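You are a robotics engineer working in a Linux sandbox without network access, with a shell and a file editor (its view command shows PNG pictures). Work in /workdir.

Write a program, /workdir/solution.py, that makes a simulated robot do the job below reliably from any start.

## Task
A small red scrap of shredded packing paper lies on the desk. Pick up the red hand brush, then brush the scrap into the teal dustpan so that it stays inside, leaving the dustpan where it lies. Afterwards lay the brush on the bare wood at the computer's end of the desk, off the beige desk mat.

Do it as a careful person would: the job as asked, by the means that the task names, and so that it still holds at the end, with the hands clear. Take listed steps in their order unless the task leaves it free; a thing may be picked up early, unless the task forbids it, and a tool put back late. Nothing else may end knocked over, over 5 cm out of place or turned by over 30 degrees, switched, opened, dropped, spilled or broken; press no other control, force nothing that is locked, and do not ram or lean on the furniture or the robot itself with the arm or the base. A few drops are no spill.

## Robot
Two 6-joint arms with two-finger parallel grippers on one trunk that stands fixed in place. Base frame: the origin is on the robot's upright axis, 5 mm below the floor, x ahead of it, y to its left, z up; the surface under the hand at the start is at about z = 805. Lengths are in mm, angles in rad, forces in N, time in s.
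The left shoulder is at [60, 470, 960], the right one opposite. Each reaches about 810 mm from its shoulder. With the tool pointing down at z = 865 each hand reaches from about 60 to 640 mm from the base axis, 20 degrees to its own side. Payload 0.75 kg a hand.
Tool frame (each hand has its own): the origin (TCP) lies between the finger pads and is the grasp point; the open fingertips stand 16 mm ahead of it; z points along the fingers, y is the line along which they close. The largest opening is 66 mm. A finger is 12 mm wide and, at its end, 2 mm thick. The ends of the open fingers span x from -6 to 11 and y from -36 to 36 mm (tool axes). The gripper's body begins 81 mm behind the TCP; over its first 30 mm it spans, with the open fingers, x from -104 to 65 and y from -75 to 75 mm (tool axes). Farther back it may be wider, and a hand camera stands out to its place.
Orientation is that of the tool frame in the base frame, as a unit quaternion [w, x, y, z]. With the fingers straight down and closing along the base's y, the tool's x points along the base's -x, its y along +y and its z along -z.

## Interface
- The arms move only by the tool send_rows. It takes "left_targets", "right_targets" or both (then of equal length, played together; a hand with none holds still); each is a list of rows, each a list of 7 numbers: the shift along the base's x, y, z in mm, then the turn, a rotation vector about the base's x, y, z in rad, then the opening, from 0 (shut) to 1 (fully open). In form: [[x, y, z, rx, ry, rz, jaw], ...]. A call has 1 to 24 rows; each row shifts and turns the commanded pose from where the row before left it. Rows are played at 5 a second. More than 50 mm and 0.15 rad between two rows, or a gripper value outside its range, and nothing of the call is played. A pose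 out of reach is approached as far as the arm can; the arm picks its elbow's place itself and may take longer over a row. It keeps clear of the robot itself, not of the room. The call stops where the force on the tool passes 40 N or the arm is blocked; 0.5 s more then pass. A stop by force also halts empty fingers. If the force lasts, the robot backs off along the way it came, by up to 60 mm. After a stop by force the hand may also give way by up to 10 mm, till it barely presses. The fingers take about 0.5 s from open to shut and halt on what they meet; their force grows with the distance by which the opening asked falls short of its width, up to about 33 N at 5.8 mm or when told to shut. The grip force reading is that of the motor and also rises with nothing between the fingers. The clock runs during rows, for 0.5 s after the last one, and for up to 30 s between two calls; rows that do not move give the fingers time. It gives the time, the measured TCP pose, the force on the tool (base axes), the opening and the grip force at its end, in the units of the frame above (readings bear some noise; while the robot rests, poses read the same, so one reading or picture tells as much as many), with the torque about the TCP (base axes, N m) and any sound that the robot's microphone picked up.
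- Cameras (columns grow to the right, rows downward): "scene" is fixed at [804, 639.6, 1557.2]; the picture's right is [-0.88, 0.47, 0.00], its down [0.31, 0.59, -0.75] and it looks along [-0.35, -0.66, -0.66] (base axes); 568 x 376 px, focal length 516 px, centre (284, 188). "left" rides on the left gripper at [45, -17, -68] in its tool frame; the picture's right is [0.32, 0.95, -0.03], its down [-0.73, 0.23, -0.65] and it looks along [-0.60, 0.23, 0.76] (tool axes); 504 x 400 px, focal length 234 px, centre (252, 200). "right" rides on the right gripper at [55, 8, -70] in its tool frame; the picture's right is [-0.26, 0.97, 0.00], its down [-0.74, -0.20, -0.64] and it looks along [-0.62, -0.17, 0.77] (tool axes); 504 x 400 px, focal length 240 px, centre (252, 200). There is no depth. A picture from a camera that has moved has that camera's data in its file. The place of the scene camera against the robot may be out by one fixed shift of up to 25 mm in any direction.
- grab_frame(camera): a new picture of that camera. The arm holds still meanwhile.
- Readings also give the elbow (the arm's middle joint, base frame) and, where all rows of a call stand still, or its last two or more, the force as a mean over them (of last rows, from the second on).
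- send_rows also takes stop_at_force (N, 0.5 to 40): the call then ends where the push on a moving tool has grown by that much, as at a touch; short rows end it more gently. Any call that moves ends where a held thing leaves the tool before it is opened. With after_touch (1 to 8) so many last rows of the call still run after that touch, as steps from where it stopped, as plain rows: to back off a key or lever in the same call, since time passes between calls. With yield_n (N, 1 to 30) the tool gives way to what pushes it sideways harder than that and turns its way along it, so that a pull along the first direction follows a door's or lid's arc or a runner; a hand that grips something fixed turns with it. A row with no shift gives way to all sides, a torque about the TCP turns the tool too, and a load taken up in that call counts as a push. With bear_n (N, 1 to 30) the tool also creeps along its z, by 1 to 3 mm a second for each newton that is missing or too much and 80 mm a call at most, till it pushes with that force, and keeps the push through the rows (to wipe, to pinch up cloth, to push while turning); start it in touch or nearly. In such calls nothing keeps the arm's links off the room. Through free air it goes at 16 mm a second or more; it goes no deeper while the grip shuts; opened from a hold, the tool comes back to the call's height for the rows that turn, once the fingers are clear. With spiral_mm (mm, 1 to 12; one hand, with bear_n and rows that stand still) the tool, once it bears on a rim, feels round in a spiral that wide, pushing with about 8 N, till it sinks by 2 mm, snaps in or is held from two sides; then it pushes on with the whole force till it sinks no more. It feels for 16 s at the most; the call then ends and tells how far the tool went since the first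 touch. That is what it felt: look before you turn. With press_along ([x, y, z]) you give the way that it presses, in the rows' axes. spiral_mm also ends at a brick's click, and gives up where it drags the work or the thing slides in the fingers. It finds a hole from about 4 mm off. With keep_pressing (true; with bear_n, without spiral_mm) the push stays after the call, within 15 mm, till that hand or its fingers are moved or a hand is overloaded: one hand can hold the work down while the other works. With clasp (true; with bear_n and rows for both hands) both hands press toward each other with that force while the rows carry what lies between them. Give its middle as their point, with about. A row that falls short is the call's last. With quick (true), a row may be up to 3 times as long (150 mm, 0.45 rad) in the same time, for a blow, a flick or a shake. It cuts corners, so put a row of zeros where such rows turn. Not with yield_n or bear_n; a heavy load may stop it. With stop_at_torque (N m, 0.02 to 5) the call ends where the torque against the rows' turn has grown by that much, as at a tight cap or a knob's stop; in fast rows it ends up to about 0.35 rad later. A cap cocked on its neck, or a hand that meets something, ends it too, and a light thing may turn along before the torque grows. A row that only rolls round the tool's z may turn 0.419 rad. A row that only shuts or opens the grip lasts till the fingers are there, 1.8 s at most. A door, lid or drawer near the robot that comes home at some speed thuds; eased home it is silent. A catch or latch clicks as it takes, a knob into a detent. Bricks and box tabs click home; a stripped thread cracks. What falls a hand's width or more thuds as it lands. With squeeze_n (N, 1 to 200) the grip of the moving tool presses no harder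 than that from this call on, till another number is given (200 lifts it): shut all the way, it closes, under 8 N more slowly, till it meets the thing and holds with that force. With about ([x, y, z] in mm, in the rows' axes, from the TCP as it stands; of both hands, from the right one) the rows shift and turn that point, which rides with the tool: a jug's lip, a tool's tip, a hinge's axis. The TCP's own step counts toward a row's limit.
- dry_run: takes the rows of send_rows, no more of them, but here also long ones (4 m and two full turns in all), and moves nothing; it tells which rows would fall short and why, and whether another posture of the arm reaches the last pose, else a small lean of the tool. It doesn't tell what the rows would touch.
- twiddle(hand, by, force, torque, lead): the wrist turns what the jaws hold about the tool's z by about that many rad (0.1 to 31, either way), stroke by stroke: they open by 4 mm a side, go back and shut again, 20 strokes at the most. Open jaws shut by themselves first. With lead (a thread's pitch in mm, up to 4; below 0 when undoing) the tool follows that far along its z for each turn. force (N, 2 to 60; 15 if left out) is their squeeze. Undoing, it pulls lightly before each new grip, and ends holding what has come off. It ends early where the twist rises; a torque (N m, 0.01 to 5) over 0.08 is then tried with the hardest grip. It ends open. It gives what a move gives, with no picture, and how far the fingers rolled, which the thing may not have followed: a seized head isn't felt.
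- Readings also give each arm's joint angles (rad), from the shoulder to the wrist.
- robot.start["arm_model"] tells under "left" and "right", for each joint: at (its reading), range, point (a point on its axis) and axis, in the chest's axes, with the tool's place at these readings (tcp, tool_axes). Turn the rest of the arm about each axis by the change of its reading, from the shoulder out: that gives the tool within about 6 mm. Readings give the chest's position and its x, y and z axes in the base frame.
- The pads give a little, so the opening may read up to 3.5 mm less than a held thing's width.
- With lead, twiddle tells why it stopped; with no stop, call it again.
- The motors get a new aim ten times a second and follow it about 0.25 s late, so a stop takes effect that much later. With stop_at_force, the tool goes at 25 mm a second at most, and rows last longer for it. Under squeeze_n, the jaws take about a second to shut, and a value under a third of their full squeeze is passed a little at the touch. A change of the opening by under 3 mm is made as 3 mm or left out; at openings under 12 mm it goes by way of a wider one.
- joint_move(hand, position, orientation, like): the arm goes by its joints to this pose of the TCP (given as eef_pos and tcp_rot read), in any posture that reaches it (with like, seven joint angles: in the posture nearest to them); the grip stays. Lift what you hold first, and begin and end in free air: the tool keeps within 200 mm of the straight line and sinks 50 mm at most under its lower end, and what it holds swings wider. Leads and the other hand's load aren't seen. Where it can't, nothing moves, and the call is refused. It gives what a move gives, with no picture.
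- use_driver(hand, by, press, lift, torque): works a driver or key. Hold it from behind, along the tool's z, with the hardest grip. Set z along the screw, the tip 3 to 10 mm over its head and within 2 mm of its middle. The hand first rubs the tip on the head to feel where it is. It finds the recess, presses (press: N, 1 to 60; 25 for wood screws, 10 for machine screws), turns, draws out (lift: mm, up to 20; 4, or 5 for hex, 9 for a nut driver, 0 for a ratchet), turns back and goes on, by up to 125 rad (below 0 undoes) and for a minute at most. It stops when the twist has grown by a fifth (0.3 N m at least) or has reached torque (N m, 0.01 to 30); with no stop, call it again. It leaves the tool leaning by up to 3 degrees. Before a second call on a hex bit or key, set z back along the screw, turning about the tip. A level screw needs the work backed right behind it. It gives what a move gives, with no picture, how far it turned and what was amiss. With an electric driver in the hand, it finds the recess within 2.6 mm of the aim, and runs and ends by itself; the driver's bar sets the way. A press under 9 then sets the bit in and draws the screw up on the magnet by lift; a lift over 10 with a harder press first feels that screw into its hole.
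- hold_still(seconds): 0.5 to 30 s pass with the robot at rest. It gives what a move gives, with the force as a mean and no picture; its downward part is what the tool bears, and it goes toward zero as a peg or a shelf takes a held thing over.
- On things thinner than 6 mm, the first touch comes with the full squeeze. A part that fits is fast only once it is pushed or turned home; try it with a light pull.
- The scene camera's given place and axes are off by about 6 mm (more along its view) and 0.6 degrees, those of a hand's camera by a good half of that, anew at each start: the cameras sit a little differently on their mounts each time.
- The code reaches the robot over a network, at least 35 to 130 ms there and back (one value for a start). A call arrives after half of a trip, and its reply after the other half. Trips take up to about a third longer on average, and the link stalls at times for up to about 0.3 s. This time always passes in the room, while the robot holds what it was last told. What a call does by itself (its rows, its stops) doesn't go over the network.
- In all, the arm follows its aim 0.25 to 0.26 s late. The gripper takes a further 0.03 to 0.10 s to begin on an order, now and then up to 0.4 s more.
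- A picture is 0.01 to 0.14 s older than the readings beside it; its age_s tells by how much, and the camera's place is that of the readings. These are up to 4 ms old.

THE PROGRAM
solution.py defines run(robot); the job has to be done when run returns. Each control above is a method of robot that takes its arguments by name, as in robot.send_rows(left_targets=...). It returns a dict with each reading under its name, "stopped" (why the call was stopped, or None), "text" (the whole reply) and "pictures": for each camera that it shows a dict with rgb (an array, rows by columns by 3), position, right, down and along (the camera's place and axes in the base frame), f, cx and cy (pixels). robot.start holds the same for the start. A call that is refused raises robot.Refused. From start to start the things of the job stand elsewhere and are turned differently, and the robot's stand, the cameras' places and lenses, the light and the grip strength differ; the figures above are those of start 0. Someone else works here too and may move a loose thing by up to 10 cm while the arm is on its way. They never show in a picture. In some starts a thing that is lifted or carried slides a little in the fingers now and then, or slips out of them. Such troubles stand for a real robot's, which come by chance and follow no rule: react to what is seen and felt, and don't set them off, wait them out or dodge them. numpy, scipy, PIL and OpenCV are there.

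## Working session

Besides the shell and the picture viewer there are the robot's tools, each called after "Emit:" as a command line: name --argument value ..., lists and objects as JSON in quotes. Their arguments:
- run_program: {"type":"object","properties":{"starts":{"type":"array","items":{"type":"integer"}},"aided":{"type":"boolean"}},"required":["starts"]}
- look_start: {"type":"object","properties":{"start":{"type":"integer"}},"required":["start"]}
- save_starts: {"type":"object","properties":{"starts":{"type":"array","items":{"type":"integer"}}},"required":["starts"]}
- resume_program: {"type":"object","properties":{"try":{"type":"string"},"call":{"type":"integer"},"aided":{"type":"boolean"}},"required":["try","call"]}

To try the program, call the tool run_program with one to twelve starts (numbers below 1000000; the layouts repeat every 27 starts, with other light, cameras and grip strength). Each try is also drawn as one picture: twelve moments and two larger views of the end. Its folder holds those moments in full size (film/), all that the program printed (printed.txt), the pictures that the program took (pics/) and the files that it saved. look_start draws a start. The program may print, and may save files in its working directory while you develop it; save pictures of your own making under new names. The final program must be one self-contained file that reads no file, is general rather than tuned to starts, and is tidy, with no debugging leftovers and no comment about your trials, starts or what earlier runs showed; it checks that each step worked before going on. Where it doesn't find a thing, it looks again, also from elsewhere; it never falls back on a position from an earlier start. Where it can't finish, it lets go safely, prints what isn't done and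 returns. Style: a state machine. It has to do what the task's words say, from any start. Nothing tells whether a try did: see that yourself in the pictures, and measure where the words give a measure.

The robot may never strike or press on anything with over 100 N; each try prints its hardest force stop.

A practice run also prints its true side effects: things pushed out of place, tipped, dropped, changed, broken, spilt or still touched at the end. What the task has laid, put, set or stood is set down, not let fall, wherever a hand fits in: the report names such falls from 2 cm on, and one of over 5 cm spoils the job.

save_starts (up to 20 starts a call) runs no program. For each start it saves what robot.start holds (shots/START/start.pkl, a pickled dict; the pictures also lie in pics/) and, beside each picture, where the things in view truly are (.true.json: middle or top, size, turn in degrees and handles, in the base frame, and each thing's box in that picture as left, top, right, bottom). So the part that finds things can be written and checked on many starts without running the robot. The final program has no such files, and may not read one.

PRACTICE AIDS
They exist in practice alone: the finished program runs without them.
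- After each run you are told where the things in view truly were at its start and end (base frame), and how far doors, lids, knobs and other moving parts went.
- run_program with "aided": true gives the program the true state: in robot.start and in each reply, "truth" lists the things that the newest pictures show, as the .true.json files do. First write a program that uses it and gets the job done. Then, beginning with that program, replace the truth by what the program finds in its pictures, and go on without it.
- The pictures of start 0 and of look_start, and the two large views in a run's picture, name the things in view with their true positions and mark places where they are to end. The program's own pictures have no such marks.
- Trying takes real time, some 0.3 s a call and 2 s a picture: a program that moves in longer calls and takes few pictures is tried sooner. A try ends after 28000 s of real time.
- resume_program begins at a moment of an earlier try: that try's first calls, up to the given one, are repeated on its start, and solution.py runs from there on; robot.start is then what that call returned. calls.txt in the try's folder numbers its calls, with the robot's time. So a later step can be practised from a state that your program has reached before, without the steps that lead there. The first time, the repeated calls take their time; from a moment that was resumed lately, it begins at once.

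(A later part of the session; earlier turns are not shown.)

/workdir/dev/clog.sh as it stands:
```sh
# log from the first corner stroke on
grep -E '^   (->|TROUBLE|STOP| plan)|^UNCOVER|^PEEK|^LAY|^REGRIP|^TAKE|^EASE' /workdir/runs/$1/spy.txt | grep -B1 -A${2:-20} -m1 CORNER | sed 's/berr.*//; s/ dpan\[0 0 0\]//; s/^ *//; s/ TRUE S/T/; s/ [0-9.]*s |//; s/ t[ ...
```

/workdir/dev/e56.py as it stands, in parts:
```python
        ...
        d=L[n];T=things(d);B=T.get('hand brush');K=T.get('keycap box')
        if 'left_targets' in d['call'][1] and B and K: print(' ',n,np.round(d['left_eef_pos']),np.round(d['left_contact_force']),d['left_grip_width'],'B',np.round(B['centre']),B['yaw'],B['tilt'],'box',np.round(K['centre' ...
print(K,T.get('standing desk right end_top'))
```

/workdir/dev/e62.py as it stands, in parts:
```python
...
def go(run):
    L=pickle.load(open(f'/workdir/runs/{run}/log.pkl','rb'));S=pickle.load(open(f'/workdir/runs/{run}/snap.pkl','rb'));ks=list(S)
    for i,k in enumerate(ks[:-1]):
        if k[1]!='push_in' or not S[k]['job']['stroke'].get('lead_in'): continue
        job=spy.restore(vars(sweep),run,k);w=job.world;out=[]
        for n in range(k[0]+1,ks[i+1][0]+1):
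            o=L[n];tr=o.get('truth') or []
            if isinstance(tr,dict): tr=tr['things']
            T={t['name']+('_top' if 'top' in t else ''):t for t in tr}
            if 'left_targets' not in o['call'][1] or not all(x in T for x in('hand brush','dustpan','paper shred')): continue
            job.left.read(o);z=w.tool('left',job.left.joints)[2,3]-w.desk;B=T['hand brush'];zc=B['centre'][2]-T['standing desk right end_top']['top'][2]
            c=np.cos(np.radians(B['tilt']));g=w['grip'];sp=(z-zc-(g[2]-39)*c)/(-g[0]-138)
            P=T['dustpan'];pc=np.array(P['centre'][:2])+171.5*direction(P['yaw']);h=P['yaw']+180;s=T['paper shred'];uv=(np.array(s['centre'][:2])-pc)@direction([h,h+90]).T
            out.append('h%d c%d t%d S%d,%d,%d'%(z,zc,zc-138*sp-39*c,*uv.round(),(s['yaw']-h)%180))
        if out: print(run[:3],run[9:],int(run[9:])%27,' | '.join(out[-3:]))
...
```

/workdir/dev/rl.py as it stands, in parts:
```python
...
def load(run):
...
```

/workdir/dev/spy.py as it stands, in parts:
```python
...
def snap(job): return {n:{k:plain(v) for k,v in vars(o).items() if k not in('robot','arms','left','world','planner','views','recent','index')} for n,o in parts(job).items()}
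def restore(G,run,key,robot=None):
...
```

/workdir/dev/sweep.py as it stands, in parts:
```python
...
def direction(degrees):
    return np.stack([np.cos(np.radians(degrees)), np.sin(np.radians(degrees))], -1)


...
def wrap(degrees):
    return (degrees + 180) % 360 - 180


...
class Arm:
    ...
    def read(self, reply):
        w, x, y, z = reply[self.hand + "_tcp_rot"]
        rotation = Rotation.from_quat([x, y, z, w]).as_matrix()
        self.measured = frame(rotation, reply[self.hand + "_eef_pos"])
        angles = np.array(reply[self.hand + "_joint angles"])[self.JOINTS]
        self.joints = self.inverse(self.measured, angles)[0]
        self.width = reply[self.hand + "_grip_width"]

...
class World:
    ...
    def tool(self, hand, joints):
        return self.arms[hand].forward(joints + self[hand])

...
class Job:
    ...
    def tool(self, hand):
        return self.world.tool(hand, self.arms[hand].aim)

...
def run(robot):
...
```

Emit:
run_program --starts '[596,597,607,610,613,617,618,619,644,646]' --aided true

```text
start 596: the program ran to its end; ended at 210 s after 110 calls; force stops 0; side effects: none; picture: runs/070_start596/film.png
truly, at the start (base frame, mm): hand brush middle [471.0, 200.0, 837.0], turned -90.0 degrees; paper shred middle [333.0, -1.0, 796.0], turned 36.0 degrees; dustpan top [574.0, -95.0, 800.0], turned -1.0 degrees; standing desk right end top [559.0, -61.0, 795.0], turned -90.0 degrees; desk up button middle [292.0, -104.0, 732.0], slid to -0.0 (shut 0.0, open 2.0); desk down button middle [291.0, -133.0, 732.0], slid to -0.0 (shut 0.0, open 2.0); desk sitting height button middle [291.0, -162.0, 732.0], slid to -0.0 (shut 0.0, open 2.0); desk standing height button middle [291.0, -191.0, 732.0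], slid to -0.0 (shut 0.0, open 2.0); dustpan middle [536.0, -94.0, 827.0], turned -1.0 degrees; wrist rest middle [509.0, 594.0, 807.0], turned -88.0 degrees; desk keyboard control key middle [607.0, 728.0, 824.0], slid to -0.0 (shut 0.0, open 4.0); desk keyboard system key middle [608.0, 704.0, 824.0], slid to -0.0 (shut 0.0, open 4.0); desk keyboard alt key middle [609.0, 680.0, 824.0], slid to -0.0 (shut 0.0, open 4.0); desk mat middle [569.0, 599.0, 796.0], turned -90.0 degrees; desk keyboard shift key middle [626.0, 719.0, 824.0], slid to -0.0 (shut 0.0, open 4.0); desk keyboard z key middle [627.0, 688.0, 824.0], slid to -0.0 (shut 0.0, open 4.0)
truly, at the end (base frame, mm): hand brush middle [552.0, 83.0, 834.0], turned -1.0 degrees; paper shred middle [595.0, -59.0, 801.0], turned 87.0 degrees; dustpan top [575.0, -94.0, 801.0], turned -2.0 degrees; standing desk right end top [559.0, -61.0, 796.0], turned -90.0 degrees; dustpan middle [537.0, -93.0, 827.0], turned -2.0 degrees; mouse middle [623.0, 320.0, 819.0], turned -102.0 degrees; computer glass door middle [552.0, -450.0, 920.0], turned to 0.0 degrees (shut 0.0, open 100.0); mini radio tuning dial middle [860.0, 133.0, 1006.0], turned to 0.0 degrees (shut 0.0, open 270.0); mini radio power button middle [868.0, 122.0, 972.0], slid to -0.0 (shut 0.0, open 2.0); keycap box middle [902.0, -47.0, 849.0], turned -91.0 degrees; monitor power button middle [849.0, 237.0, 1007.0], slid to -0.0 (shut 0.0, open 2.0)
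truly, parts that move: desk up button slides from 0 (shut) to 2 (open) mm: -0 at the start, -0 to -0 on the way, -0 at the end; desk down button slides from 0 (shut) to 2 (open) mm: -0 at the start, -0 to -0 on the way, -0 at the end; desk sitting height button slides from 0 (shut) to 2 (open) mm: -0 at the start, -0 to -0 on the way, -0 at the end; desk standing height button slides from 0 (shut) to 2 (open) mm: -0 at the start, -0 to -0 on the way, -0 at the end; desk keyboard control key slides from 0 (shut) to 4 (open) mm: -0 at the start, -0 to -0 on the way, -0 at the end; desk keyboard system key slides from 0 (shut) to 4 (open) mm: -0 at the start, -0 to -0 on the way, -0 at the end; desk keyboard alt key slides from 0 (shut) to 4 (open) mm: -0 at the start, -0 to -0 on the way, -0 at the end; desk keyboard shift key slides from 0 (shut) to 4 (open) mm: -0 at the start, -0 to -0 on the way, -0 at the end
strokes 2 troubles 0 t 209.9 wall 796 cpu 38
   -> S[114 -36]  TRUE S[115 -36 a89 t180] dpan[1 1 -1] berr[1 -1 z1 y0.3]

start 597: the program ran to its end; ended at 358 s after 186 calls; force stops 1, the hardest at 40 N; side effects: dustpan was pushed out of place; dustpan is still touched; hand brush is still touched; picture: runs/070_start597/film.png
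truly, at the start (base frame, mm): hand brush middle [458.0, 174.0, 845.0], turned -91.0 degrees; paper shred middle [339.0, -84.0, 804.0], turned -8.0 degrees; dustpan top [609.0, -170.0, 808.0], turned -5.0 degrees; desk standing height button middle [273.0, -215.0, 740.0], slid to -0.0 (shut 0.0, open 2.0); desk sitting height button middle [274.0, -186.0, 740.0], slid to -0.0 (shut 0.0, open 2.0); desk down button middle [274.0, -157.0, 740.0], slid to -0.0 (shut 0.0, open 2.0); computer glass door middle [531.0, -477.0, 928.0], turned to 0.0 degrees (shut 0.0, open 100.0); desk up button middle [275.0, -128.0, 740.0], slid to -0.0 (shut 0.0, open 2.0); dustpan middle [571.0, -167.0, 835.0], turned -5.0 degrees
truly, at the end (base frame, mm): hand brush middle [600.0, -94.0, 924.0], turned -62.0 degrees; dustpan top [564.0, -223.0, 809.0], turned -6.0 degrees; standing desk right end top [543.0, -88.0, 804.0], turned -91.0 degrees; dustpan middle [527.0, -219.0, 836.0], turned -6.0 degrees; computer glass door middle [531.0, -477.0, 928.0], turned to 0.0 degrees (shut 0.0, open 100.0); mini radio tuning dial middle [847.0, 102.0, 1015.0], turned to 0.0 degrees (shut 0.0, open 270.0); monitor power button middle [837.0, 206.0, 1016.0], slid to -0.0 (shut 0.0, open 2.0); mini radio middle [887.0, 125.0, 1000.0], turned -91.0 degrees; toadstool figure middle [882.0, 125.0, 1103.0], turned -71.0 degrees; mouse scroll wheel middle [639.0, 279.0, 834.0], turned to -0.0 degrees (shut 0.0, open 360.0); keycap box middle [881.0, -80.0, 858.0], turned -95.0 degrees; mouse middle [612.0, 292.0, 827.0], turned -103.0 degrees; spare keyboard middle [830.0, 256.0, 893.0], turned -91.0 degrees; computer middle [760.0, -502.0, 913.0], turned -91.0 degrees
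truly, parts that move: desk standing height button slides from 0 (shut) to 2 (open) mm: -0 at the start, -0 to -0 on the way, -0 at the end; desk sitting height button slides from 0 (shut) to 2 (open) mm: -0 at the start, -0 to -0 on the way, -0 at the end; desk down button slides from 0 (shut) to 2 (open) mm: -0 at the start, -0 to -0 on the way, -0 at the end; computer glass door turns from 0 (shut) to 100 (open) degrees: 0 at the start, 0 to 0 on the way, 0 at the end; desk up button slides from 0 (shut) to 2 (open) mm: -0 at the start, -0 to -0 on the way, -0 at the end; mouse scroll wheel turns from 0 (shut) to 360 (open) degrees: 0 at the start, 0 to 0 on the way, -0 at the end; desk keyboard menu key slides from 0 (shut) to 4 (open) mm: -0 at the start, -0 to -0 on the way, -0 at the end; monitor power button slides from 0 (shut) to 2 (open) mm: -0 at the start, -0 to -0 on the way, -0 at the end
strokes 3 troubles 0 t 358.0 wall 1502 cpu 74
    self.move("right", [raised(touch, 200)])
    ~~~~~~~~~^^^^^^^^^^^^^^^^^^^^^^^^^^^^^^^
  File "solution.py"

start 607: the program ran to its end; ended at 267 s after 139 calls; force stops 0; side effects: none; picture: runs/070_start607/film.png
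truly, at the start (base frame, mm): hand brush middle [449.0, 126.0, 832.0], turned -95.0 degrees; paper shred middle [325.0, -43.0, 792.0], turned -66.0 degrees; dustpan top [543.0, -228.0, 795.0], turned -10.0 degrees; dustpan middle [506.0, -221.0, 822.0], turned -10.0 degrees; desk down button middle [245.0, -193.0, 727.0], slid to -0.0 (shut 0.0, open 2.0); desk up button middle [247.0, -164.0, 727.0], slid to -0.0 (shut 0.0, open 2.0); computer glass door middle [481.0, -529.0, 916.0], turned to 0.0 degrees (shut 0.0, open 100.0)
truly, at the end (base frame, mm): hand brush middle [506.0, -30.0, 830.0], turned -10.0 degrees; paper shred middle [551.0, -224.0, 797.0], turned -96.0 degrees; dustpan top [523.0, -246.0, 796.0], turned -9.0 degrees; standing desk right end top [517.0, -142.0, 791.0], turned -95.0 degrees; dustpan middle [485.0, -239.0, 823.0], turned -9.0 degrees; keycap box middle [850.0, -153.0, 845.0], turned -94.0 degrees; mini radio tuning dial middle [833.0, 29.0, 1002.0], turned to 0.0 degrees (shut 0.0, open 270.0); mouse middle [610.0, 233.0, 814.0], turned -107.0 degrees; computer glass door middle [481.0, -529.0, 916.0], turned to 0.0 degrees (shut 0.0, open 100.0); mini radio middle [874.0, 49.0, 987.0], turned -95.0 degrees; toadstool figure middle [869.0, 50.0, 1090.0], turned -75.0 degrees; monitor power button middle [829.0, 133.0, 1003.0], slid to -0.0 (shut 0.0, open 2.0)
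truly, parts that move: desk down button slides from 0 (shut) to 2 (open) mm: -0 at the start, -0 to -0 on the way, -0 at the end; desk up button slides from 0 (shut) to 2 (open) mm: -0 at the start, -0 to -0 on the way, -0 at the end; computer glass door turns from 0 (shut) to 100 (open) degrees: 0 at the start, 0 to 0 on the way, 0 at the end; desk keyboard second control key slides from 0 (shut) to 4 (open) mm: -0 at the start, -0 to -0 on the way, -0 at the end; desk keyboard second shift key slides from 0 (shut) to 4 (open) mm: -0 at the start, -0 to -0 on the way, -0 at the end; desk keyboard enter key slides from 0 (shut) to 4 (open) mm: -0 at the start, -0 to -0 on the way, -0 at the end; desk keyboard backslash key slides from 0 (shut) to 4 (open) mm: -0 at the start, -0 to -0 on the way, -0 at the end; monitor power button slides from 0 (shut) to 2 (open) mm: -0 at the start, -0 to -0 on the way, -0 at the end
strokes 2 troubles 0 t 267.1 wall 1141 cpu 57
   -> S[109 -25]  TRUE S[109 -25 a93 t90] dpan[-21 -18 1] berr[1 0 z0 y0.3]

start 610: the program ran to its end; ended at 304 s after 145 calls; force stops 1, the hardest at 40 N; side effects: none; picture: runs/070_start610/film.png
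truly, at the start (base frame, mm): hand brush middle [416.0, 133.0, 847.0], turned -93.0 degrees; paper shred middle [329.0, 21.0, 807.0], turned 57.0 degrees; dustpan top [541.0, -218.0, 811.0], turned 0.0 degrees; standing desk right end top [493.0, -132.0, 806.0], turned -93.0 degrees; dustpan middle [503.0, -218.0, 837.0], turned 0.0 degrees; mouse middle [573.0, 246.0, 829.0], turned -105.0 degrees; computer glass door middle [469.0, -520.0, 931.0], turned to 0.0 degrees (shut 0.0, open 100.0); desk keyboard function key middle [572.0, 441.0, 835.0], slid to -0.0 (shut 0.0, open 4.0); desk keyboard backslash key middle [628.0, 395.0, 835.0], slid to -0.0 (shut 0.0, open 4.0)
truly, at the end (base frame, mm): 
truly, parts that move: computer glass door turns from 0 (shut) to 100 (open) degrees: 0 at the start, 0 to 0 on the way, 0 at the end; desk keyboard function key slides from 0 (shut) to 4 (open) mm: -0 at the start, -0 to -0 on the way, -0 at the end; desk keyboard backslash key slides from 0 (shut) to 4 (open) mm: -0 at the start, -0 to -0 on the way, -0 at the end; monitor power button slides from 0 (shut) to 2 (open) mm: -0 at the start, -0 to -0 on the way, -0 at the end; mini radio tuning dial turns from 0 (shut) to 270 (open) degrees: 0 at the start, 0 to 0 on the way, 0 at the end; desk keyboard backspace key slides from 0 (shut) to 4 (open) mm: -0 at the start, -0 to -0 on the way, -0 at the end; desk keyboard period key slides from 0 (shut) to 4 (open) mm: -0 at the start, -0 to -0 on the way, -0 at the end; desk keyboard second control key slides from 0 (shut) to 4 (open) mm: -0 at the start, -0 to -0 on the way, -0 at the end
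Trouble in lay_down: stopped in row 4 (left hand): the force on the tool passed its limit at 40 N (the readings are from after the stop); the commanded pose is now the measured one
strokes 2 troubles 1 t 303.7 wall 1105 cpu 52
   -> S[97 20]  TRUE S[3 -12 a55 t9] dpan[0 1 0] berr[54 94 z-27 y70.0] gap 58/68

start 613: the program ran to its end; ended at 357 s after 147 calls; force stops 0; side effects: hand brush is still touched; picture: runs/070_start613/film.png
truly, at the start (base frame, mm): hand brush middle [418.0, 144.0, 839.0], turned -95.0 degrees; paper shred middle [282.0, -150.0, 799.0], turned -43.0 degrees; dustpan top [494.0, -204.0, 802.0], turned -2.0 degrees; standing desk right end top [485.0, -124.0, 797.0], turned -95.0 degrees; dustpan middle [456.0, -203.0, 829.0], turned -2.0 degrees; mouse middle [580.0, 251.0, 820.0], turned -107.0 degrees; mouse scroll wheel middle [607.0, 236.0, 827.0], turned to -0.0 degrees (shut 0.0, open 360.0); computer glass door middle [447.0, -511.0, 922.0], turned to 0.0 degrees (shut 0.0, open 100.0); mini radio tuning dial middle [801.0, 46.0, 1008.0], turned to 0.0 degrees (shut 0.0, open 270.0)
truly, at the end (base frame, mm): hand brush middle [590.0, -128.0, 844.0], turned -82.0 degrees; paper shred middle [573.0, -233.0, 804.0], turned 94.0 degrees; dustpan top [493.0, -205.0, 803.0], turned -3.0 degrees; standing desk right end top [485.0, -124.0, 798.0], turned -95.0 degrees; dustpan middle [456.0, -203.0, 830.0], turned -3.0 degrees; mouse middle [580.0, 251.0, 821.0], turned -107.0 degrees; mini radio power button middle [808.0, 34.0, 975.0], slid to -0.0 (shut 0.0, open 2.0); mini radio tuning dial middle [801.0, 46.0, 1009.0], turned to 0.0 degrees (shut 0.0, open 270.0); keycap box middle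 [813.0, -138.0, 852.0], turned 82.0 degrees; computer glass door middle [447.0, -511.0, 922.0], turned to 0.0 degrees (shut 0.0, open 100.0); mini radio middle [843.0, 66.0, 994.0], turned -95.0 degrees; toadstool figure middle [838.0, 66.0, 1097.0], turned -75.0 degrees; computer middle [674.0, -552.0, 907.0], turned -95.0 degrees
truly, parts that move: mouse scroll wheel turns from 0 (shut) to 360 (open) degrees: -0 at the start, -0 to -0 on the way, -0 at the end; computer glass door turns from 0 (shut) to 100 (open) degrees: 0 at the start, 0 to 0 on the way, 0 at the end; mini radio tuning dial turns from 0 (shut) to 270 (open) degrees: 0 at the start, 0 to 0 on the way, 0 at the end; desk keyboard second control key slides from 0 (shut) to 4 (open) mm: -0 at the start, -0 to -0 on the way, -0 at the end; desk keyboard second shift key slides from 0 (shut) to 4 (open) mm: -0 at the start, -0 to -0 on the way, -0 at the end; desk keyboard enter key slides from 0 (shut) to 4 (open) mm: -0 at the start, -0 to -0 on the way, -0 at the end; desk keyboard backslash key slides from 0 (shut) to 4 (open) mm: -0 at the start, -0 to -0 on the way, -0 at the end; desk keyboard backspace key slides from 0 (shut) to 4 (open) mm: -0 at the start, -0 to -0 on the way, -0 at the end
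Trouble in push_in: a pose is out of the right arm's reach
strokes 5 troubles 1 t 357.2 wall 1513 cpu 134
)
    ~~~~~~~~~^^^^^^^^^^^^^^^^^^^^^^^^^^^^^^^^^^^^^^^^^^^^^^^^^^^^^^^^^^^^^^^^^^^^^^^^^^
  File "solution.py"

start 617: the program ran to its end; ended at 353 s after 184 calls; force stops 0; side effects: none; picture: runs/070_start617/film.png
truly, at the start (base frame, mm): hand brush middle [442.0, 166.0, 840.0], turned -93.0 degrees; paper shred middle [322.0, 22.0, 799.0], turned 75.0 degrees; dustpan top [546.0, -173.0, 803.0], turned -21.0 degrees; standing desk right end top [520.0, -98.0, 798.0], turned -93.0 degrees; desk up button middle [251.0, -130.0, 735.0], slid to -0.0 (shut 0.0, open 2.0); desk down button middle [250.0, -159.0, 735.0], slid to -0.0 (shut 0.0, open 2.0); dustpan middle [511.0, -159.0, 830.0], turned -21.0 degrees; desk sitting height button middle [248.0, -188.0, 735.0], slid to -0.0 (shut 0.0, open 2.0); desk standing height button middle [247.0, -217.0, 735.0], slid to -0.0 (shut 0.0, open 2.0); mouse middle [599.0, 280.0, 821.0], turned -105.0 degrees; computer glass door middle [497.0, -487.0, 923.0], turned to 0.0 degrees (shut 0.0, open 100.0)
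truly, at the end (base frame, mm): hand brush middle [524.0, 48.0, 838.0], turned 1.0 degrees; paper shred middle [577.0, -180.0, 805.0], turned 112.0 degrees; dustpan top [543.0, -176.0, 804.0], turned -23.0 degrees; standing desk right end top [520.0, -98.0, 799.0], turned -93.0 degrees; dustpan middle [508.0, -161.0, 831.0], turned -23.0 degrees; mouse middle [599.0, 280.0, 822.0], turned -105.0 degrees; mini radio tuning dial middle [829.0, 83.0, 1010.0], turned to 0.0 degrees (shut 0.0, open 270.0); mini radio power button middle [836.0, 72.0, 976.0], slid to -0.0 (shut 0.0, open 2.0); keycap box middle [865.0, -119.0, 853.0], turned -92.0 degrees; toadstool figure middle [865.0, 105.0, 1098.0], turned -73.0 degrees; computer glass door middle [497.0, -487.0, 923.0], turned to 0.0 degrees (shut 0.0, open 100.0); mini radio middle [870.0, 105.0, 995.0], turned -93.0 degrees; monitor power button middle [822.0, 188.0, 1011.0], slid to -0.0 (shut 0.0, open 2.0)
truly, parts that move: desk up button slides from 0 (shut) to 2 (open) mm: -0 at the start, -0 to -0 on the way, -0 at the end; desk down button slides from 0 (shut) to 2 (open) mm: -0 at the start, -0 to -0 on the way, -0 at the end; desk sitting height button slides from 0 (shut) to 2 (open) mm: -0 at the start, -0 to -0 on the way, -0 at the end; desk standing height button slides from 0 (shut) to 2 (open) mm: -0 at the start, -0 to -0 on the way, -0 at the end; computer glass door turns from 0 (shut) to 100 (open) degrees: 0 at the start, 0 to 0 on the way, 0 at the end; desk keyboard enter key slides from 0 (shut) to 4 (open) mm: -0 at the start, -0 to -0 on the way, -0 at the end; desk keyboard backslash key slides from 0 (shut) to 4 (open) mm: -0 at the start, -0 to -0 on the way, -0 at the end; desk keyboard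 backspace key slides from 0 (shut) to 4 (open) mm: -0 at the start, -0 to -0 on the way, -0 at the end
strokes 2 troubles 0 t 353.2 wall 1400 cpu 81
   -> S[100 -7]  TRUE S[101 -9 a135 t180] dpan[-3 -2 -2] berr[-1 0 z0 y-0.2] gap 71/74

start 618: the program ran to its end; ended at 200 s after 112 calls; force stops 0; side effects: none; picture: runs/070_start618/film.png
truly, at the start (base frame, mm): hand brush middle [450.0, 258.0, 838.0], turned -88.0 degrees; paper shred middle [407.0, 94.0, 797.0], turned -122.0 degrees; dustpan top [575.0, -52.0, 801.0], turned -2.0 degrees; standing desk right end top [550.0, 2.0, 796.0], turned -88.0 degrees; desk down button middle [287.0, -83.0, 733.0], slid to -0.0 (shut 0.0, open 2.0); desk up button middle [285.0, -54.0, 733.0], slid to -0.0 (shut 0.0, open 2.0); desk sitting height button middle [288.0, -112.0, 733.0], slid to -0.0 (shut 0.0, open 2.0); desk standing height button middle [289.0, -141.0, 733.0], slid to -0.0 (shut 0.0, open 2.0); dustpan middle [537.0, -51.0, 827.0], turned -2.0 degrees; mouse middle [597.0, 385.0, 819.0], turned -100.0 degrees; computer glass door middle [561.0, -388.0, 921.0], turned to 0.0 degrees (shut 0.0, open 100.0); desk keyboard second control key middle [581.0, 531.0, 825.0], slid to -0.0 (shut 0.0, open 4.0); desk keyboard menu key middle [579.0, 555.0, 825.0], slid to -0.0 (shut 0.0, open 4.0); desk keyboard second shift key middle [599.0, 547.0, 825.0], slid to -0.0 (shut 0.0, open 4.0); desk keyboard enter key middle [618.0, 544.0, 825.0], slid to -0.0 (shut 0.0, open 4.0); desk keyboard function key middle [578.0, 579.0, 825.0], slid to -0.0 (shut 0.0, open 4.0)
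truly, at the end (base frame, mm): hand brush middle [521.0, 138.0, 835.0], turned 2.0 degrees; paper shred middle [611.0, 3.0, 802.0], turned -160.0 degrees; dustpan top [571.0, -55.0, 801.0], turned -3.0 degrees; standing desk right end top [550.0, 2.0, 796.0], turned -88.0 degrees; dustpan middle [533.0, -53.0, 828.0], turned -3.0 degrees; mouse middle [597.0, 385.0, 819.0], turned -100.0 degrees; computer glass door middle [561.0, -388.0, 921.0], turned to 0.0 degrees (shut 0.0, open 100.0); mini radio tuning dial middle [843.0, 209.0, 1007.0], turned to 0.0 degrees (shut 0.0, open 270.0); mini radio power button middle [851.0, 199.0, 973.0], slid to -0.0 (shut 0.0, open 2.0)
truly, parts that move: desk down button slides from 0 (shut) to 2 (open) mm: -0 at the start, -0 to -0 on the way, -0 at the end; desk up button slides from 0 (shut) to 2 (open) mm: -0 at the start, -0 to -0 on the way, -0 at the end; desk sitting height button slides from 0 (shut) to 2 (open) mm: -0 at the start, -0 to -0 on the way, -0 at the end; desk standing height button slides from 0 (shut) to 2 (open) mm: -0 at the start, -0 to -0 on the way, -0 at the end; computer glass door turns from 0 (shut) to 100 (open) degrees: 0 at the start, 0 to 0 on the way, 0 at the end; desk keyboard second control key slides from 0 (shut) to 4 (open) mm: -0 at the start, -0 to -0 on the way, -0 at the end; desk keyboard menu key slides from 0 (shut) to 4 (open) mm: -0 at the start, -0 to -0 on the way, -0 at the end; desk keyboard second shift key slides from 0 (shut) to 4 (open) mm: -0 at the start, -0 to -0 on the way, -0 at the end
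strokes 2 troubles 0 t 199.6 wall 824 cpu 35
   -> S[98 -61]  TRUE S[97 -60 a23 t0] dpan[-4 -2 -1] berr[1 0 z0 y0.7] gap 74/72

start 619: the program ran to its end; ended at 222 s after 114 calls; force stops 0; side effects: none; picture: runs/070_start619/film.png
truly, at the start (base frame, mm): hand brush middle [417.0, 163.0, 847.0], turned -90.0 degrees; paper shred middle [323.0, -169.0, 807.0], turned -1.0 degrees; dustpan top [587.0, -173.0, 810.0], turned 0.0 degrees; standing desk right end top [506.0, -98.0, 805.0], turned -90.0 degrees; desk down button middle [238.0, -170.0, 742.0], slid to -0.0 (shut 0.0, open 2.0); desk sitting height button middle [238.0, -199.0, 742.0], slid to -0.0 (shut 0.0, open 2.0); desk up button middle [238.0, -141.0, 742.0], slid to -0.0 (shut 0.0, open 2.0); desk standing height button middle [238.0, -228.0, 742.0], slid to -0.0 (shut 0.0, open 2.0); mouse middle [570.0, 283.0, 828.0], turned -102.0 degrees; mouse scroll wheel middle [598.0, 270.0, 835.0], turned to 0.0 degrees (shut 0.0, open 360.0); dustpan middle [549.0, -173.0, 837.0], turned 0.0 degrees; computer glass door middle [498.0, -487.0, 930.0], turned to 0.0 degrees (shut 0.0, open 100.0)
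truly, at the end (base frame, mm): hand brush middle [494.0, 23.0, 844.0], turned 0.0 degrees; paper shred middle [636.0, -165.0, 811.0], turned -47.0 degrees; dustpan top [581.0, -186.0, 810.0], turned -1.0 degrees; standing desk right end top [506.0, -98.0, 805.0], turned -90.0 degrees; dustpan middle [543.0, -186.0, 837.0], turned -1.0 degrees; mini radio tuning dial middle [807.0, 96.0, 1016.0], turned to 0.0 degrees (shut 0.0, open 270.0); mini radio power button middle [815.0, 85.0, 982.0], slid to -0.0 (shut 0.0, open 2.0); keycap box middle [847.0, -95.0, 859.0], turned -89.0 degrees; mouse middle [570.0, 283.0, 828.0], turned -102.0 degrees; mouse scroll wheel middle [598.0, 270.0, 835.0], turned to 0.0 degrees (shut 0.0, open 360.0); mini radio middle [847.0, 120.0, 1001.0], turned -90.0 degrees; toadstool figure middle [842.0, 120.0, 1105.0], turned -70.0 degrees; computer glass door middle [498.0, -487.0, 930.0], turned to 0.0 degrees (shut 0.0, open 100.0); monitor power button middle [796.0, 200.0, 1017.0], slid to -0.0 (shut 0.0, open 2.0)
truly, parts that move: desk down button slides from 0 (shut) to 2 (open) mm: -0 at the start, -0 to -0 on the way, -0 at the end; desk sitting height button slides from 0 (shut) to 2 (open) mm: -0 at the start, -0 to -0 on the way, -0 at the end; desk up button slides from 0 (shut) to 2 (open) mm: -0 at the start, -0 to -0 on the way, -0 at the end; desk standing height button slides from 0 (shut) to 2 (open) mm: -0 at the start, -0 to -0 on the way, -0 at the end; mouse scroll wheel turns from 0 (shut) to 360 (open) degrees: 0 at the start, 0 to 0 on the way, 0 at the end; computer glass door turns from 0 (shut) to 100 (open) degrees: 0 at the start, 0 to 0 on the way, 0 at the end; desk keyboard second control key slides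 from 0 (shut) to 4 (open) mm: -0 at the start, -0 to -0 on the way, -0 at the end; monitor power button slides from 0 (shut) to 2 (open) mm: -0 at the start, -0 to -0 on the way, -0 at the end
Trouble in lay_down: the dustpan has moved
strokes 3 troubles 1 t 221.8 wall 1004 cpu 43
   -> S[79 -23]  TRUE S[79 -23 a134 t0] dpan[-6 -13 -1] berr[0 1 z-1 y-0.2] gap 36/45

start 644: the program ran to its end; ended at 347 s after 171 calls; force stops 0; side effects: hand brush is still touched; picture: runs/070_start644/film.png
truly, at the start (base frame, mm): hand brush middle [442.0, 166.0, 840.0], turned -93.0 degrees; paper shred middle [322.0, 22.0, 799.0], turned 75.0 degrees; dustpan top [546.0, -173.0, 803.0], turned -21.0 degrees; standing desk right end top [520.0, -98.0, 798.0], turned -93.0 degrees; desk up button middle [251.0, -130.0, 735.0], slid to -0.0 (shut 0.0, open 2.0); desk down button middle [249.0, -159.0, 735.0], slid to -0.0 (shut 0.0, open 2.0); desk sitting height button middle [248.0, -188.0, 735.0], slid to -0.0 (shut 0.0, open 2.0); desk standing height button middle [247.0, -217.0, 735.0], slid to -0.0 (shut 0.0, open 2.0); mouse middle [599.0, 280.0, 821.0], turned -105.0 degrees; dustpan middle [511.0, -160.0, 830.0], turned -21.0 degrees
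truly, at the end (base frame, mm): hand brush middle [587.0, -129.0, 897.0], turned -47.0 degrees; dustpan top [532.0, -182.0, 804.0], turned -21.0 degrees; standing desk right end top [520.0, -98.0, 799.0], turned -93.0 degrees; dustpan middle [496.0, -169.0, 830.0], turned -21.0 degrees; computer glass door middle [497.0, -487.0, 923.0], turned to 0.0 degrees (shut 0.0, open 100.0); mini radio tuning dial middle [829.0, 83.0, 1010.0], turned to 0.0 degrees (shut 0.0, open 270.0); keycap box middle [857.0, -111.0, 853.0], turned -98.0 degrees; mini radio middle [870.0, 105.0, 995.0], turned -93.0 degrees; toadstool figure middle [865.0, 105.0, 1098.0], turned -73.0 degrees; spare keyboard middle [816.0, 238.0, 888.0], turned -93.0 degrees; computer middle [725.0, -519.0, 908.0], turned -93.0 degrees
truly, parts that move: desk up button slides from 0 (shut) to 2 (open) mm: -0 at the start, -0 to -0 on the way, -0 at the end; desk down button slides from 0 (shut) to 2 (open) mm: -0 at the start, -0 to -0 on the way, -0 at the end; desk sitting height button slides from 0 (shut) to 2 (open) mm: -0 at the start, -0 to -0 on the way, -0 at the end; desk standing height button slides from 0 (shut) to 2 (open) mm: -0 at the start, -0 to -0 on the way, -0 at the end; desk keyboard second control key slides from 0 (shut) to 4 (open) mm: -0 at the start, -0 to -0 on the way, -0 at the end; desk keyboard second shift key slides from 0 (shut) to 4 (open) mm: -0 at the start, -0 to -0 on the way, -0 at the end; desk keyboard enter key slides from 0 (shut) to 4 (open) mm: -0 at the start, -0 to -0 on the way, -0 at the end; desk keyboard backslash key slides from 0 (shut) to 4 (open) mm: -0 at the start, -0 to -0 on the way, -0 at the end
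strokes 3 troubles 0 t 347.1 wall 1506 cpu 97
)
    ~~~~~~~~~^^^^^^^^^^^^^^^^^^^^^^^^^^^^^^^^^^^^^^^^^^^^^^^^^^^^^^^^^^^^^^^^^^^^^^^^^^
  File "solution.py"

start 646: the program ran to its end; ended at 325 s after 155 calls; force stops 0; side effects: none; picture: runs/070_start646/film.png
truly, at the start (base frame, mm): hand brush middle [417.0, 163.0, 847.0], turned -90.0 degrees; paper shred middle [323.0, -169.0, 807.0], turned -1.0 degrees; dustpan top [587.0, -173.0, 810.0], turned 0.0 degrees; standing desk right end top [506.0, -98.0, 805.0], turned -90.0 degrees; computer glass door middle [498.0, -487.0, 930.0], turned to 0.0 degrees (shut 0.0, open 100.0); dustpan middle [549.0, -173.0, 837.0], turned 0.0 degrees; mouse middle [570.0, 283.0, 828.0], turned -102.0 degrees
truly, at the end (base frame, mm): 
truly, parts that move: computer glass door turns from 0 (shut) to 100 (open) degrees: 0 at the start, 0 to 0 on the way, 0 at the end; desk keyboard second shift key slides from 0 (shut) to 4 (open) mm: -0 at the start, -0 to -0 on the way, -0 at the end; monitor power button slides from 0 (shut) to 2 (open) mm: -0 at the start, -0 to -0 on the way, -0 at the end; mini radio tuning dial turns from 0 (shut) to 270 (open) degrees: 0 at the start, 0 to 0 on the way, 0 at the end; desk keyboard quote key slides from 0 (shut) to 4 (open) mm: -0 at the start, -0 to -0 on the way, -0 at the end; mini radio power button slides from 0 (shut) to 2 (open) mm: -0 at the start, -0 to -0 on the way, -0 at the end; desk keyboard open-bracket key slides from 0 (shut) to 4 (open) mm: -0 at the start, -0 to -0 on the way, -0 at the end; desk keyboard p key slides from 0 (shut) to 4 (open) mm: -0 at the start, -0 to -0 on the way, -0 at the end
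Trouble in lay_down: the dustpan has moved
strokes 3 troubles 1 t 325.1 wall 1216 cpu 60
   -> S[144 28]  TRUE S[-4 -88 a83 t0] dpan[2 0 0] berr[136 -30 z-1 y54.3] gap 57/38
```

```bash
cd /workdir/dev; for r in 596 597 607 610 613 617 618 619 644 646; do echo == $r $((r%27)); sh clog.sh 070_start$r 26; done
```

```text
== 596 2
-> S[-11 -162] T[-10 -163 a80 t0]  
 plan 6.7 CORNER phi-88/-96 h-72 p2-7 r2 ->[60 -40] +1 -> S[60 -37] T[59 -36 a113 t180] dpan[-1 0 0]  
 plan 3.2 phi180/180 h-9 p30-30 r2 ->[115 -45] +0 -> S[117 -37] T[113 -35 a88 t180] dpan[0 2 0]  LAY_DOWN @89 -> S[114 -36] T[115 -36 a89 t180] dpan[1 1 -1]  

== 597 3
-> S[-23 -163] T[-20 -165 a103 t0]  
 plan 7.8 CORNER phi-88/-93 h-72 p2-7 r1 ->[60 -40] +1 -> S? T[-18 -70 a108 t173] dpan[-13 -18 0]  
 plan 4.8 phi193/193 h-23 p30-30 r2 ->[115 -66] +0 -> S[-18 -69] T[-17 -70 a108 t173] dpan[-12 -18 0]  
 plan 7.5 CORNER phi-88/-93 h-73 p2-7 r1 ->[60 -37] +1 -> S[-18 -61] T[-17 -65 a107 t180] dpan[-15 -20 -1]  
 plan 7.8 CORNER phi-88/-93 h-74 p2-7 r3 ->[60 -27] +1 -> S[-53 -88] T[-33 -89 a107 t180] dpan[-34 -42 -1]  
 plan 9.4 phi-88/-88 h-67 p10-10 r2 ->[-15 -66] +2 -> S[-3 -67] T[-2 -69 a90 t180] dpan[-34 -42 -1]  
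 plan 7.6 CORNER phi-88/-94 h-75 p2-7 r1 ->[60 -36] +1 -> S? T[-13 -82 a90 t180] dpan[-45 -53 -1]  
 plan 4.8 phi180/180 h-25 p22-22 r2 ->[98 -66] +0 -> S[-18 -81] T[-13 -82 a90 t180] dpan[-45 -53 -1]  
 plan 7.3 CORNER phi-88/-95 h-76 p2-7 r1 ->[60 -40] +1 STOP 186 stopped in row 4 (left hand): the force on the tool passed its limit at 40 N (the readings are from after the stop); the commanded pose is now the mea 

== 607 13
-> S[-31 -148] T[-30 -148 a75 t0]  
 plan 9.1 CORNER phi-88/-92 h-77 p2-7 r3 ->[60 -40] +1 -> S[34 -46] T[35 -43 a102 t170] dpan[-22 -20 0]  
 plan 8.3 phi205/205 h-33 p22-22 r6 ->[98 -45] +0 -> S? T[110 -26 a94 t90] dpan[-22 -19 0]  PEEK @100 -> S? T[110 -26 a94 t90] dpan[-22 -19 0]  UNCOVER @110 -> S[109 -25] T[109 -25 a93 t90] dpan[-21 -18 1]  LAY_DOWN @125 -> S[109 -25] T[109 -25 a93 t90] dpan[-

== 610 16
-> S[-30 -158] T[-27 -159 a81 t0]  
 plan 7.8 CORNER phi-88/-96 h-71 p2-7 r2 ->[60 -40] +1 -> S? T[5 -13 a49 t9] dpan[1 1 0]  
 plan 4.3 phi180/180 h-25 p30-30 r2 ->[115 -66] +0 -> S[6 -10] T[4 -12 a51 t9] dpan[1 2 0]  
 plan 4.5 phi-88/-88 h-78 p14-14 r1 ->[84 8] +0 -> S[95 20] T[3 -12 a55 t9] dpan[0 1 0]  LAY_DOWN @112 STOP 118 stopped in row 4 (left hand): the force on the tool passed its limit at 40 N (the readings are from after the stop); the commanded pose is now the m

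== 613 19
-> S[-35 -149] T[256 -177 a94 t0]  
 plan 7.9 CORNER phi-88/-94 h-71 p2-7 r2 ->[60 -40] +1 TROUBLE a pose is out of the right arm's reach T[256 -177 a94 t0]  -> S[-35 -149] T[256 -177 a94 t0]  -> S[-35 -149] T[256 -177 a94 t0]  
 plan 9.2 phi-15/-15 h-67 p12-12 r1 ->[-48 -66] +3 -> S[-50 -71] T[256 -177 a94 t0]  
 plan 7.0 phi-88/-88 h-32 p10-10 r1 ->[-15 -8] +2 -> S[-17 -21] T[-16 -21 a25 t0]  
 plan 5.3 CORNER phi-88/-96 h-73 p2-7 r2 ->[60 17] +1 -> S[-15 -15] T[-14 -13 a0 t0] dpan[1 1 0]  
 plan 6.6 CORNER phi-88/-94 h-71 p2-7 r4 ->[60 28] +1 -> S? T[53 24 a97 t0] dpan[0 0 -1]  
 plan 1.5 phi-100/-100 h-85 p4-4 r0 ->[115 24] +0 

== 617 23
-> S[-30 -163] T[-26 -163 a86 t0]  
 plan 13.0 CORNER phi-88/-88 h-83 p2-7 r8 ->[60 -40] +1 -> S? T[-4 -22 a92 t0] dpan[1 0 0]  
 plan 3.4 phi180/180 h-26 p30-30 r2 ->[115 -45] +0 -> S[-7 -25] T[-6 -26 a93 t0] dpan[-1 0 -1]  
 plan 9.3 CORNER phi-88/-88 h-82 p2-7 r4 ->[60 7] +1 -> S[49 32] T[51 32 a137 t170] dpan[0 -1 -1]  
 plan 6.6 phi180/180 h-61 p22-22 r5 ->[98 -8] +0 -> S? T[101 -9 a135 t180] dpan[-2 -2 -2]  PEEK @150 -> S? T[101 -9 a135 t180] dpan[-2 -2 -2]  UNCOVER @157 -> S[100 -9] T[101 -9 a135 t180] dpan[-3 -2 -2]  LAY_DOWN @171 -> S[100 -7] T[101 -9 a135 t180] dpan[-3 

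== 618 24
-> S[-21 -165] T[-20 -165 a86 t0]  
 plan 5.8 CORNER phi-88/-96 h-73 p2-7 r1 ->[60 -40] +1 -> S? T[52 -40 a98 t0] dpan[-1 0 0]  
 plan 3.2 phi180/180 h-7 p30-30 r1 ->[115 -45] +0 -> S[98 -60] T[96 -61 a21 t0] dpan[-2 -1 0]  LAY_DOWN @90 -> S[98 -61] T[97 -60 a23 t0] dpan[-4 -2 -1]  

== 619 25
-> S[-8 -149] T[-7 -148 a91 t0]  
 plan 7.8 CORNER phi-88/-94 h-69 p2-7 r2 ->[60 -40] +1 -> S[64 -35] T[60 -33 a118 t0] dpan[1 0 0]  
 plan 4.0 phi193/193 h-28 p22-22 r2 ->[98 -45] +0 -> S[80 -21] T[78 -22 a134 t0] dpan[-6 -13 0]  LAY_DOWN @88 TROUBLE the dustpan has moved T[79 -23 a134 t0] dpan[-6 -13 -1]  -> S[79 -23] T[79 -23 a134 t0] dpan[-6 -13 -1]  -> S[79 -23] T[79 -23 a134 t0] dpan[-

== 644 23
-> S[-21 -164] T[-20 -165 a87 t0]  
 plan 9.1 CORNER phi-88/-88 h-83 p2-7 r4 ->[60 -40] +1 -> S? T[1 -38 a97 t80] dpan[-2 1 0]  
 plan 3.7 phi180/180 h-25 p30-30 r2 ->[98 -45] +0 -> S[-7 -35] T[-4 -37 a96 t0] dpan[-1 1 0]  
 plan 8.4 CORNER phi-88/-88 h-83 p2-7 r4 ->[60 -3] +1 -> S[-5 -38] T[-4 -36 a98 t0] dpan[-1 1 0]  
 plan 10.0 phi88/88 h-38 p4-4 r0 ->[-15 -66] +2 -> S[-12 -55] T[-11 -55 a99 t0] dpan[-1 1 0]  
 plan 10.0 CORNER phi-88/-88 h-83 p2-7 r5 ->[60 -23] +1 -> S? T[-18 -43 a116 t0] dpan[-15 -9 0]  
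 plan 3.4 phi180/180 h-28 p30-30 r2 ->[115 -45] +0 

== 646 25
-> S[-8 -167] T[-8 -166 a91 t0]  
 plan 15.8 CORNER phi-88/-94 h-69 p2-7 r10 ->[60 -40] +1 -> S[3 -55] T[-4 -88 a83 t0] dpan[2 0 0]  
 plan 7.5 CORNER phi-88/-96 h-71 p2-7 r2 ->[60 -22] +1 -> S[12 -53] T[-4 -88 a83 t0] dpan[2 0 0]  
 plan 7.9 phi-88/-88 h-35 p17-17 r3 ->[60 8] +1 -> S[38 21] T[-4 -88 a83 t0] dpan[2 0 0]  
 plan 1.8 phi-100/-100 h-74 p4-4 r0 ->[115 24] +0 -> S[150 32] T[-4 -88 a83 t0] dpan[2 0 0]  LAY_DOWN @125 TROUBLE the dustpan has moved T[-4 -88 a83 t0] dpan[2 0 0]  -> S? T[-4 -88 a83 t0] dpan[2 0 0]  -> S[142 29] T[-4 -88 a83 t0] dpan[2 0 0]  LAY_DOWN @141 
```

```bash
cd /workdir/dev && cat > e63.py <<'EOF'
"corner strokes: per call true scrap, brush, pan; commanded stance"
import sys,pickle,glob,numpy as np,sweep,spy
from sweep import *
def go(run,only=None):
    L=pickle.load(open(f'/workdir/runs/{run}/log.pkl','rb'));S=pickle.load(open(f'/workdir/runs/{run}/snap.pkl','rb'));ks=list(S);desk=None;c=0
    for o in L:
        tr=o.get('truth') or []
        if isinstance(tr,dict): tr=tr['things']
        for t in tr:
            if t['name']=='standing desk right end' and 'top' in t: desk=t['top'][2]
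    for i,k in enumerate(ks):
        if k[1] not in('push_in',) or not S[k]['job']['stroke'].get('lead_in'): continue
        c+=1
        if only and c!=only: continue
        job=spy.restore(vars(sweep),run,k);w=job.world;p0=None
        print(run,int(run[9:])%27,'grip',w['grip'].round(),'deskerr %.0f'%(w.desk-(desk or 0)))
        for n in range(k[0]+1,(ks[i+1][0] if i+1<len(ks) else len(L)-1)+1):
            o=L[n];tr=o.get('truth') or []
            if isinstance(tr,dict): tr=tr['things']
            T={t['name']+('_top' if 'top' in t else ''):t for t in tr}
            if not all(x in T for x in('hand brush','dustpan','paper shred')): continue
            P=T['dustpan'];p0=P['centre'] if p0 is None else p0
            if 'left_targets' not in o['call'][1]: rz=o['right_contact_force'];continue
            job.left.read(o);z=w.tool('left',job.left.joints)[2,3]-w.desk;B=T['hand brush'];zc=B['centre'][2]-desk
            pc=np.array(P['centre'][:2])+171.5*direction(P['yaw']);h=P['yaw']+180;s=T['paper shred'];rel=lambda p:((np.array(p[:2])-pc)@direction([h,h+90]).T).round()
            print('  %d r%d S%d,%d a%d | B%d,%d th%d tl%d c%d h%d | P%d,%d F%s'%(n,len(o['call'][1]['left_targets']),*rel(s['centre']),(s['yaw']-h)%180,*rel(np.array(B['centre'][:2])+138*direction(B['yaw'])),wrap(B['yaw']-h-90),B['tilt'],zc,z,*((np.array(P['centre'])-p0)[:2]@direction([h,h+90]).T),' '.join('%d'%f for f in o['left_contact_force'])))
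for r in sys.argv[1:]:
    r,*n=r.split(':');go(r.replace('.','_start'),int(n[0]) if n else None)
EOF
python e63.py 070.596 070.597:1 070.607 070.610 070.617:1 070.644:1
```

```text
070_start596 2 grip [-259.    1.   68.] deskerr -4
  60 r4 S-6,-160 a80 | B-24,-182 th89 tl22 c41 h73 | P-3,-3 F-12 18 0
  61 r1 S-6,-160 a80 | B-24,-182 th89 tl22 c41 h73 | P-3,-3 F-12 19 0
  62 r3 S-5,-122 a80 | B-28,-129 th89 tl22 c42 h74 | P-3,-3 F-11 20 1
  63 r4 S-5,-119 a79 | B-24,-114 th80 tl23 c41 h78 | P-3,-3 F11 -18 -3
  64 r4 S-4,-109 a80 | B-20,-99 th60 tl22 c41 h78 | P-3,-3 F14 -16 -2
  65 r2 S-3,-102 a84 | B-18,-85 th45 tl22 c42 h79 | P-3,-3 F-14 11 2
  66 r2 S-6,-93 a74 | B-17,-70 th37 tl22 c41 h78 | P-3,-3 F-16 10 2
  67 r2 S-5,-77 a71 | B-14,-54 th28 tl22 c41 h77 | P-3,-3 F-18 10 2
  68 r8 S47,-43 a109 | B49,-21 th29 tl21 c53 h95 | P-3,-3 F17 -12 -4
070_start597 3 grip [-255.    0.   67.] deskerr 2
  60 r5 S-18,-170 a103 | B-32,-189 th88 tl22 c40 h67 | P-1,4 F-11 19 2
  61 r1 S-18,-170 a103 | B-34,-190 th89 tl22 c42 h71 | P-1,4 F-13 18 2
  62 r2 S-18,-132 a104 | B-36,-139 th89 tl22 c44 h73 | P-1,4 F-12 23 3
  63 r2 S-17,-125 a103 | B-34,-118 th79 tl23 c43 h78 | P-1,4 F8 -13 -6
  64 r5 S-12,-115 a96 | B-25,-106 th60 tl22 c43 h80 | P-1,4 F0 1 -6
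  65 r3 S-10,-111 a97 | B-20,-92 th45 tl22 c42 h78 | P-1,4 F16 -15 -2
  66 r2 S-11,-98 a95 | B-19,-76 th37 tl22 c41 h76 | P-1,4 F-19 14 1
  67 r2 S-2,-52 a119 | B-2,-49 th24 tl22 c42 h69 | P-1,4 F-20 10 1
  68 r7 S-5,-56 a108 | B36,-36 th31 tl22 c54 h99 | P-1,4 F21 -13 -1
070_start607 13 grip [-250.    0.   65.] deskerr -3
  63 r4 S-28,-148 a75 | B-45,-169 th89 tl22 c44 h70 | P-1,0 F-11 26 5
  64 r1 S-28,-148 a75 | B-46,-168 th89 tl22 c45 h71 | P-1,0 F-12 27 5
  65 r2 S-26,-142 a79 | B-39,-144 th89 tl22 c44 h72 | P-1,0 F-10 31 6
  66 r2 S-27,-125 a75 | B-42,-116 th80 tl23 c44 h77 | P-1,0 F11 -25 -7
  67 r4 S-20,-107 a57 | B-32,-95 th59 tl22 c42 h76 | P-1,-1 F-1 3 -7
  68 r3 S-14,-94 a43 | B-27,-81 th45 tl22 c41 h74 | P-1,-1 F-18 21 2
  69 r2 S-9,-81 a52 | B-17,-67 th36 tl22 c40 h73 | P-1,-1 F-19 17 1
  70 r4 S5,-45 a93 | B1,-37 th24 tl23 c45 h68 | P-1,-1 F-14 9 4
  71 r8 S19,-54 a107 | B32,-33 th33 tl23 c54 h98 | P-2,-1 F-6 9 -5
070_start610 16 grip [-255.    1.   70.] deskerr -5
  54 r5 S-26,-158 a81 | B-43,-177 th89 tl21 c43 h73 | P0,-1 F-11 30 3
  55 r1 S-26,-158 a81 | B-44,-176 th89 tl21 c44 h76 | P0,-1 F-9 29 3
  56 r2 S-24,-152 a88 | B-32,-163 th90 tl20 c50 h85 | P0,-1 F-10 31 1
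  57 r2 S-29,-111 a74 | B-38,-105 th78 tl22 c40 h73 | P0,-1 F10 -26 -9
  58 r5 S-21,-98 a64 | B-27,-95 th59 tl22 c41 h78 | P0,-1 F0 1 -9
  59 r2 S-10,-82 a52 | B-16,-81 th44 tl22 c38 h72 | P0,-1 F-10 12 -1
  60 r2 S-8,-76 a51 | B-16,-69 th36 tl22 c41 h78 | P0,-1 F-16 18 0
  61 r2 S2,-49 a95 | B-6,-48 th26 tl22 c41 h72 | P0,-1 F6 -5 3
  62 r8 S34,-26 a165 | B49,-19 th28 tl21 c55 h98 | P0,-1 F19 -20 -4
070_start617 23 grip [-254.    0.   73.] deskerr -3
  56 r5 S-24,-161 a86 | B-37,-182 th89 tl22 c44 h77 | P-2,-2 F-16 22 1
  57 r1 S-24,-161 a86 | B-39,-177 th89 tl21 c43 h76 | P-2,-2 F0 -6 2
  58 r2 S-24,-134 a88 | B-43,-136 th90 tl22 c45 h80 | P-2,-2 F-13 21 4
  59 r3 S-23,-129 a86 | B-36,-123 th81 tl23 c44 h84 | P-2,-2 F1 0 -7
  60 r4 S-17,-113 a71 | B-26,-102 th60 tl23 c43 h82 | P-2,-2 F-14 14 0
  61 r4 S-8,-95 a59 | B-20,-84 th45 tl23 c42 h80 | P-2,-2 F-24 16 -1
  62 r4 S-2,-70 a90 | B-13,-57 th35 tl27 c44 h79 | P-2,-2 F-11 5 2
  63 r2 S-2,-54 a91 | B-5,-39 th28 tl31 c42 h74 | P-2,-2 F-26 11 2
  64 r5 S-3,-21 a92 | B36,-22 th32 tl23 c57 h104 | P-2,-2 F24 -14 -3
070_start644 23 grip [-252.   -1.   75.] deskerr 0
  55 r4 S-18,-162 a87 | B-29,-183 th90 tl22 c45 h80 | P-2,-2 F-15 22 0
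  56 r1 S-18,-162 a87 | B-36,-174 th89 tl22 c41 h73 | P-2,-2 F14 -23 -8
  57 r2 S-17,-127 a87 | B-37,-130 th91 tl23 c48 h86 | P-2,-2 F-6 13 2
  58 r3 S-16,-126 a86 | B-33,-118 th81 tl23 c46 h87 | P-2,-2 F-1 2 -8
  59 r4 S-12,-112 a72 | B-27,-100 th61 tl23 c45 h86 | P-2,-2 F2 -2 -6
  60 r4 S-6,-101 a66 | B-18,-82 th46 tl22 c44 h85 | P-2,-2 F-23 16 0
  61 r4 S1,-46 a99 | B-1,-51 th34 tl27 c43 h75 | P-2,-2 F5 -2 3
  62 r2 S0,-38 a96 | B5,-34 th27 tl30 c43 h73 | P-2,-2 F-24 12 3
  63 r4 S1,-39 a97 | B44,-13 th31 tl21 c58 h102 | P-2,-2 F24 -14 -5
```

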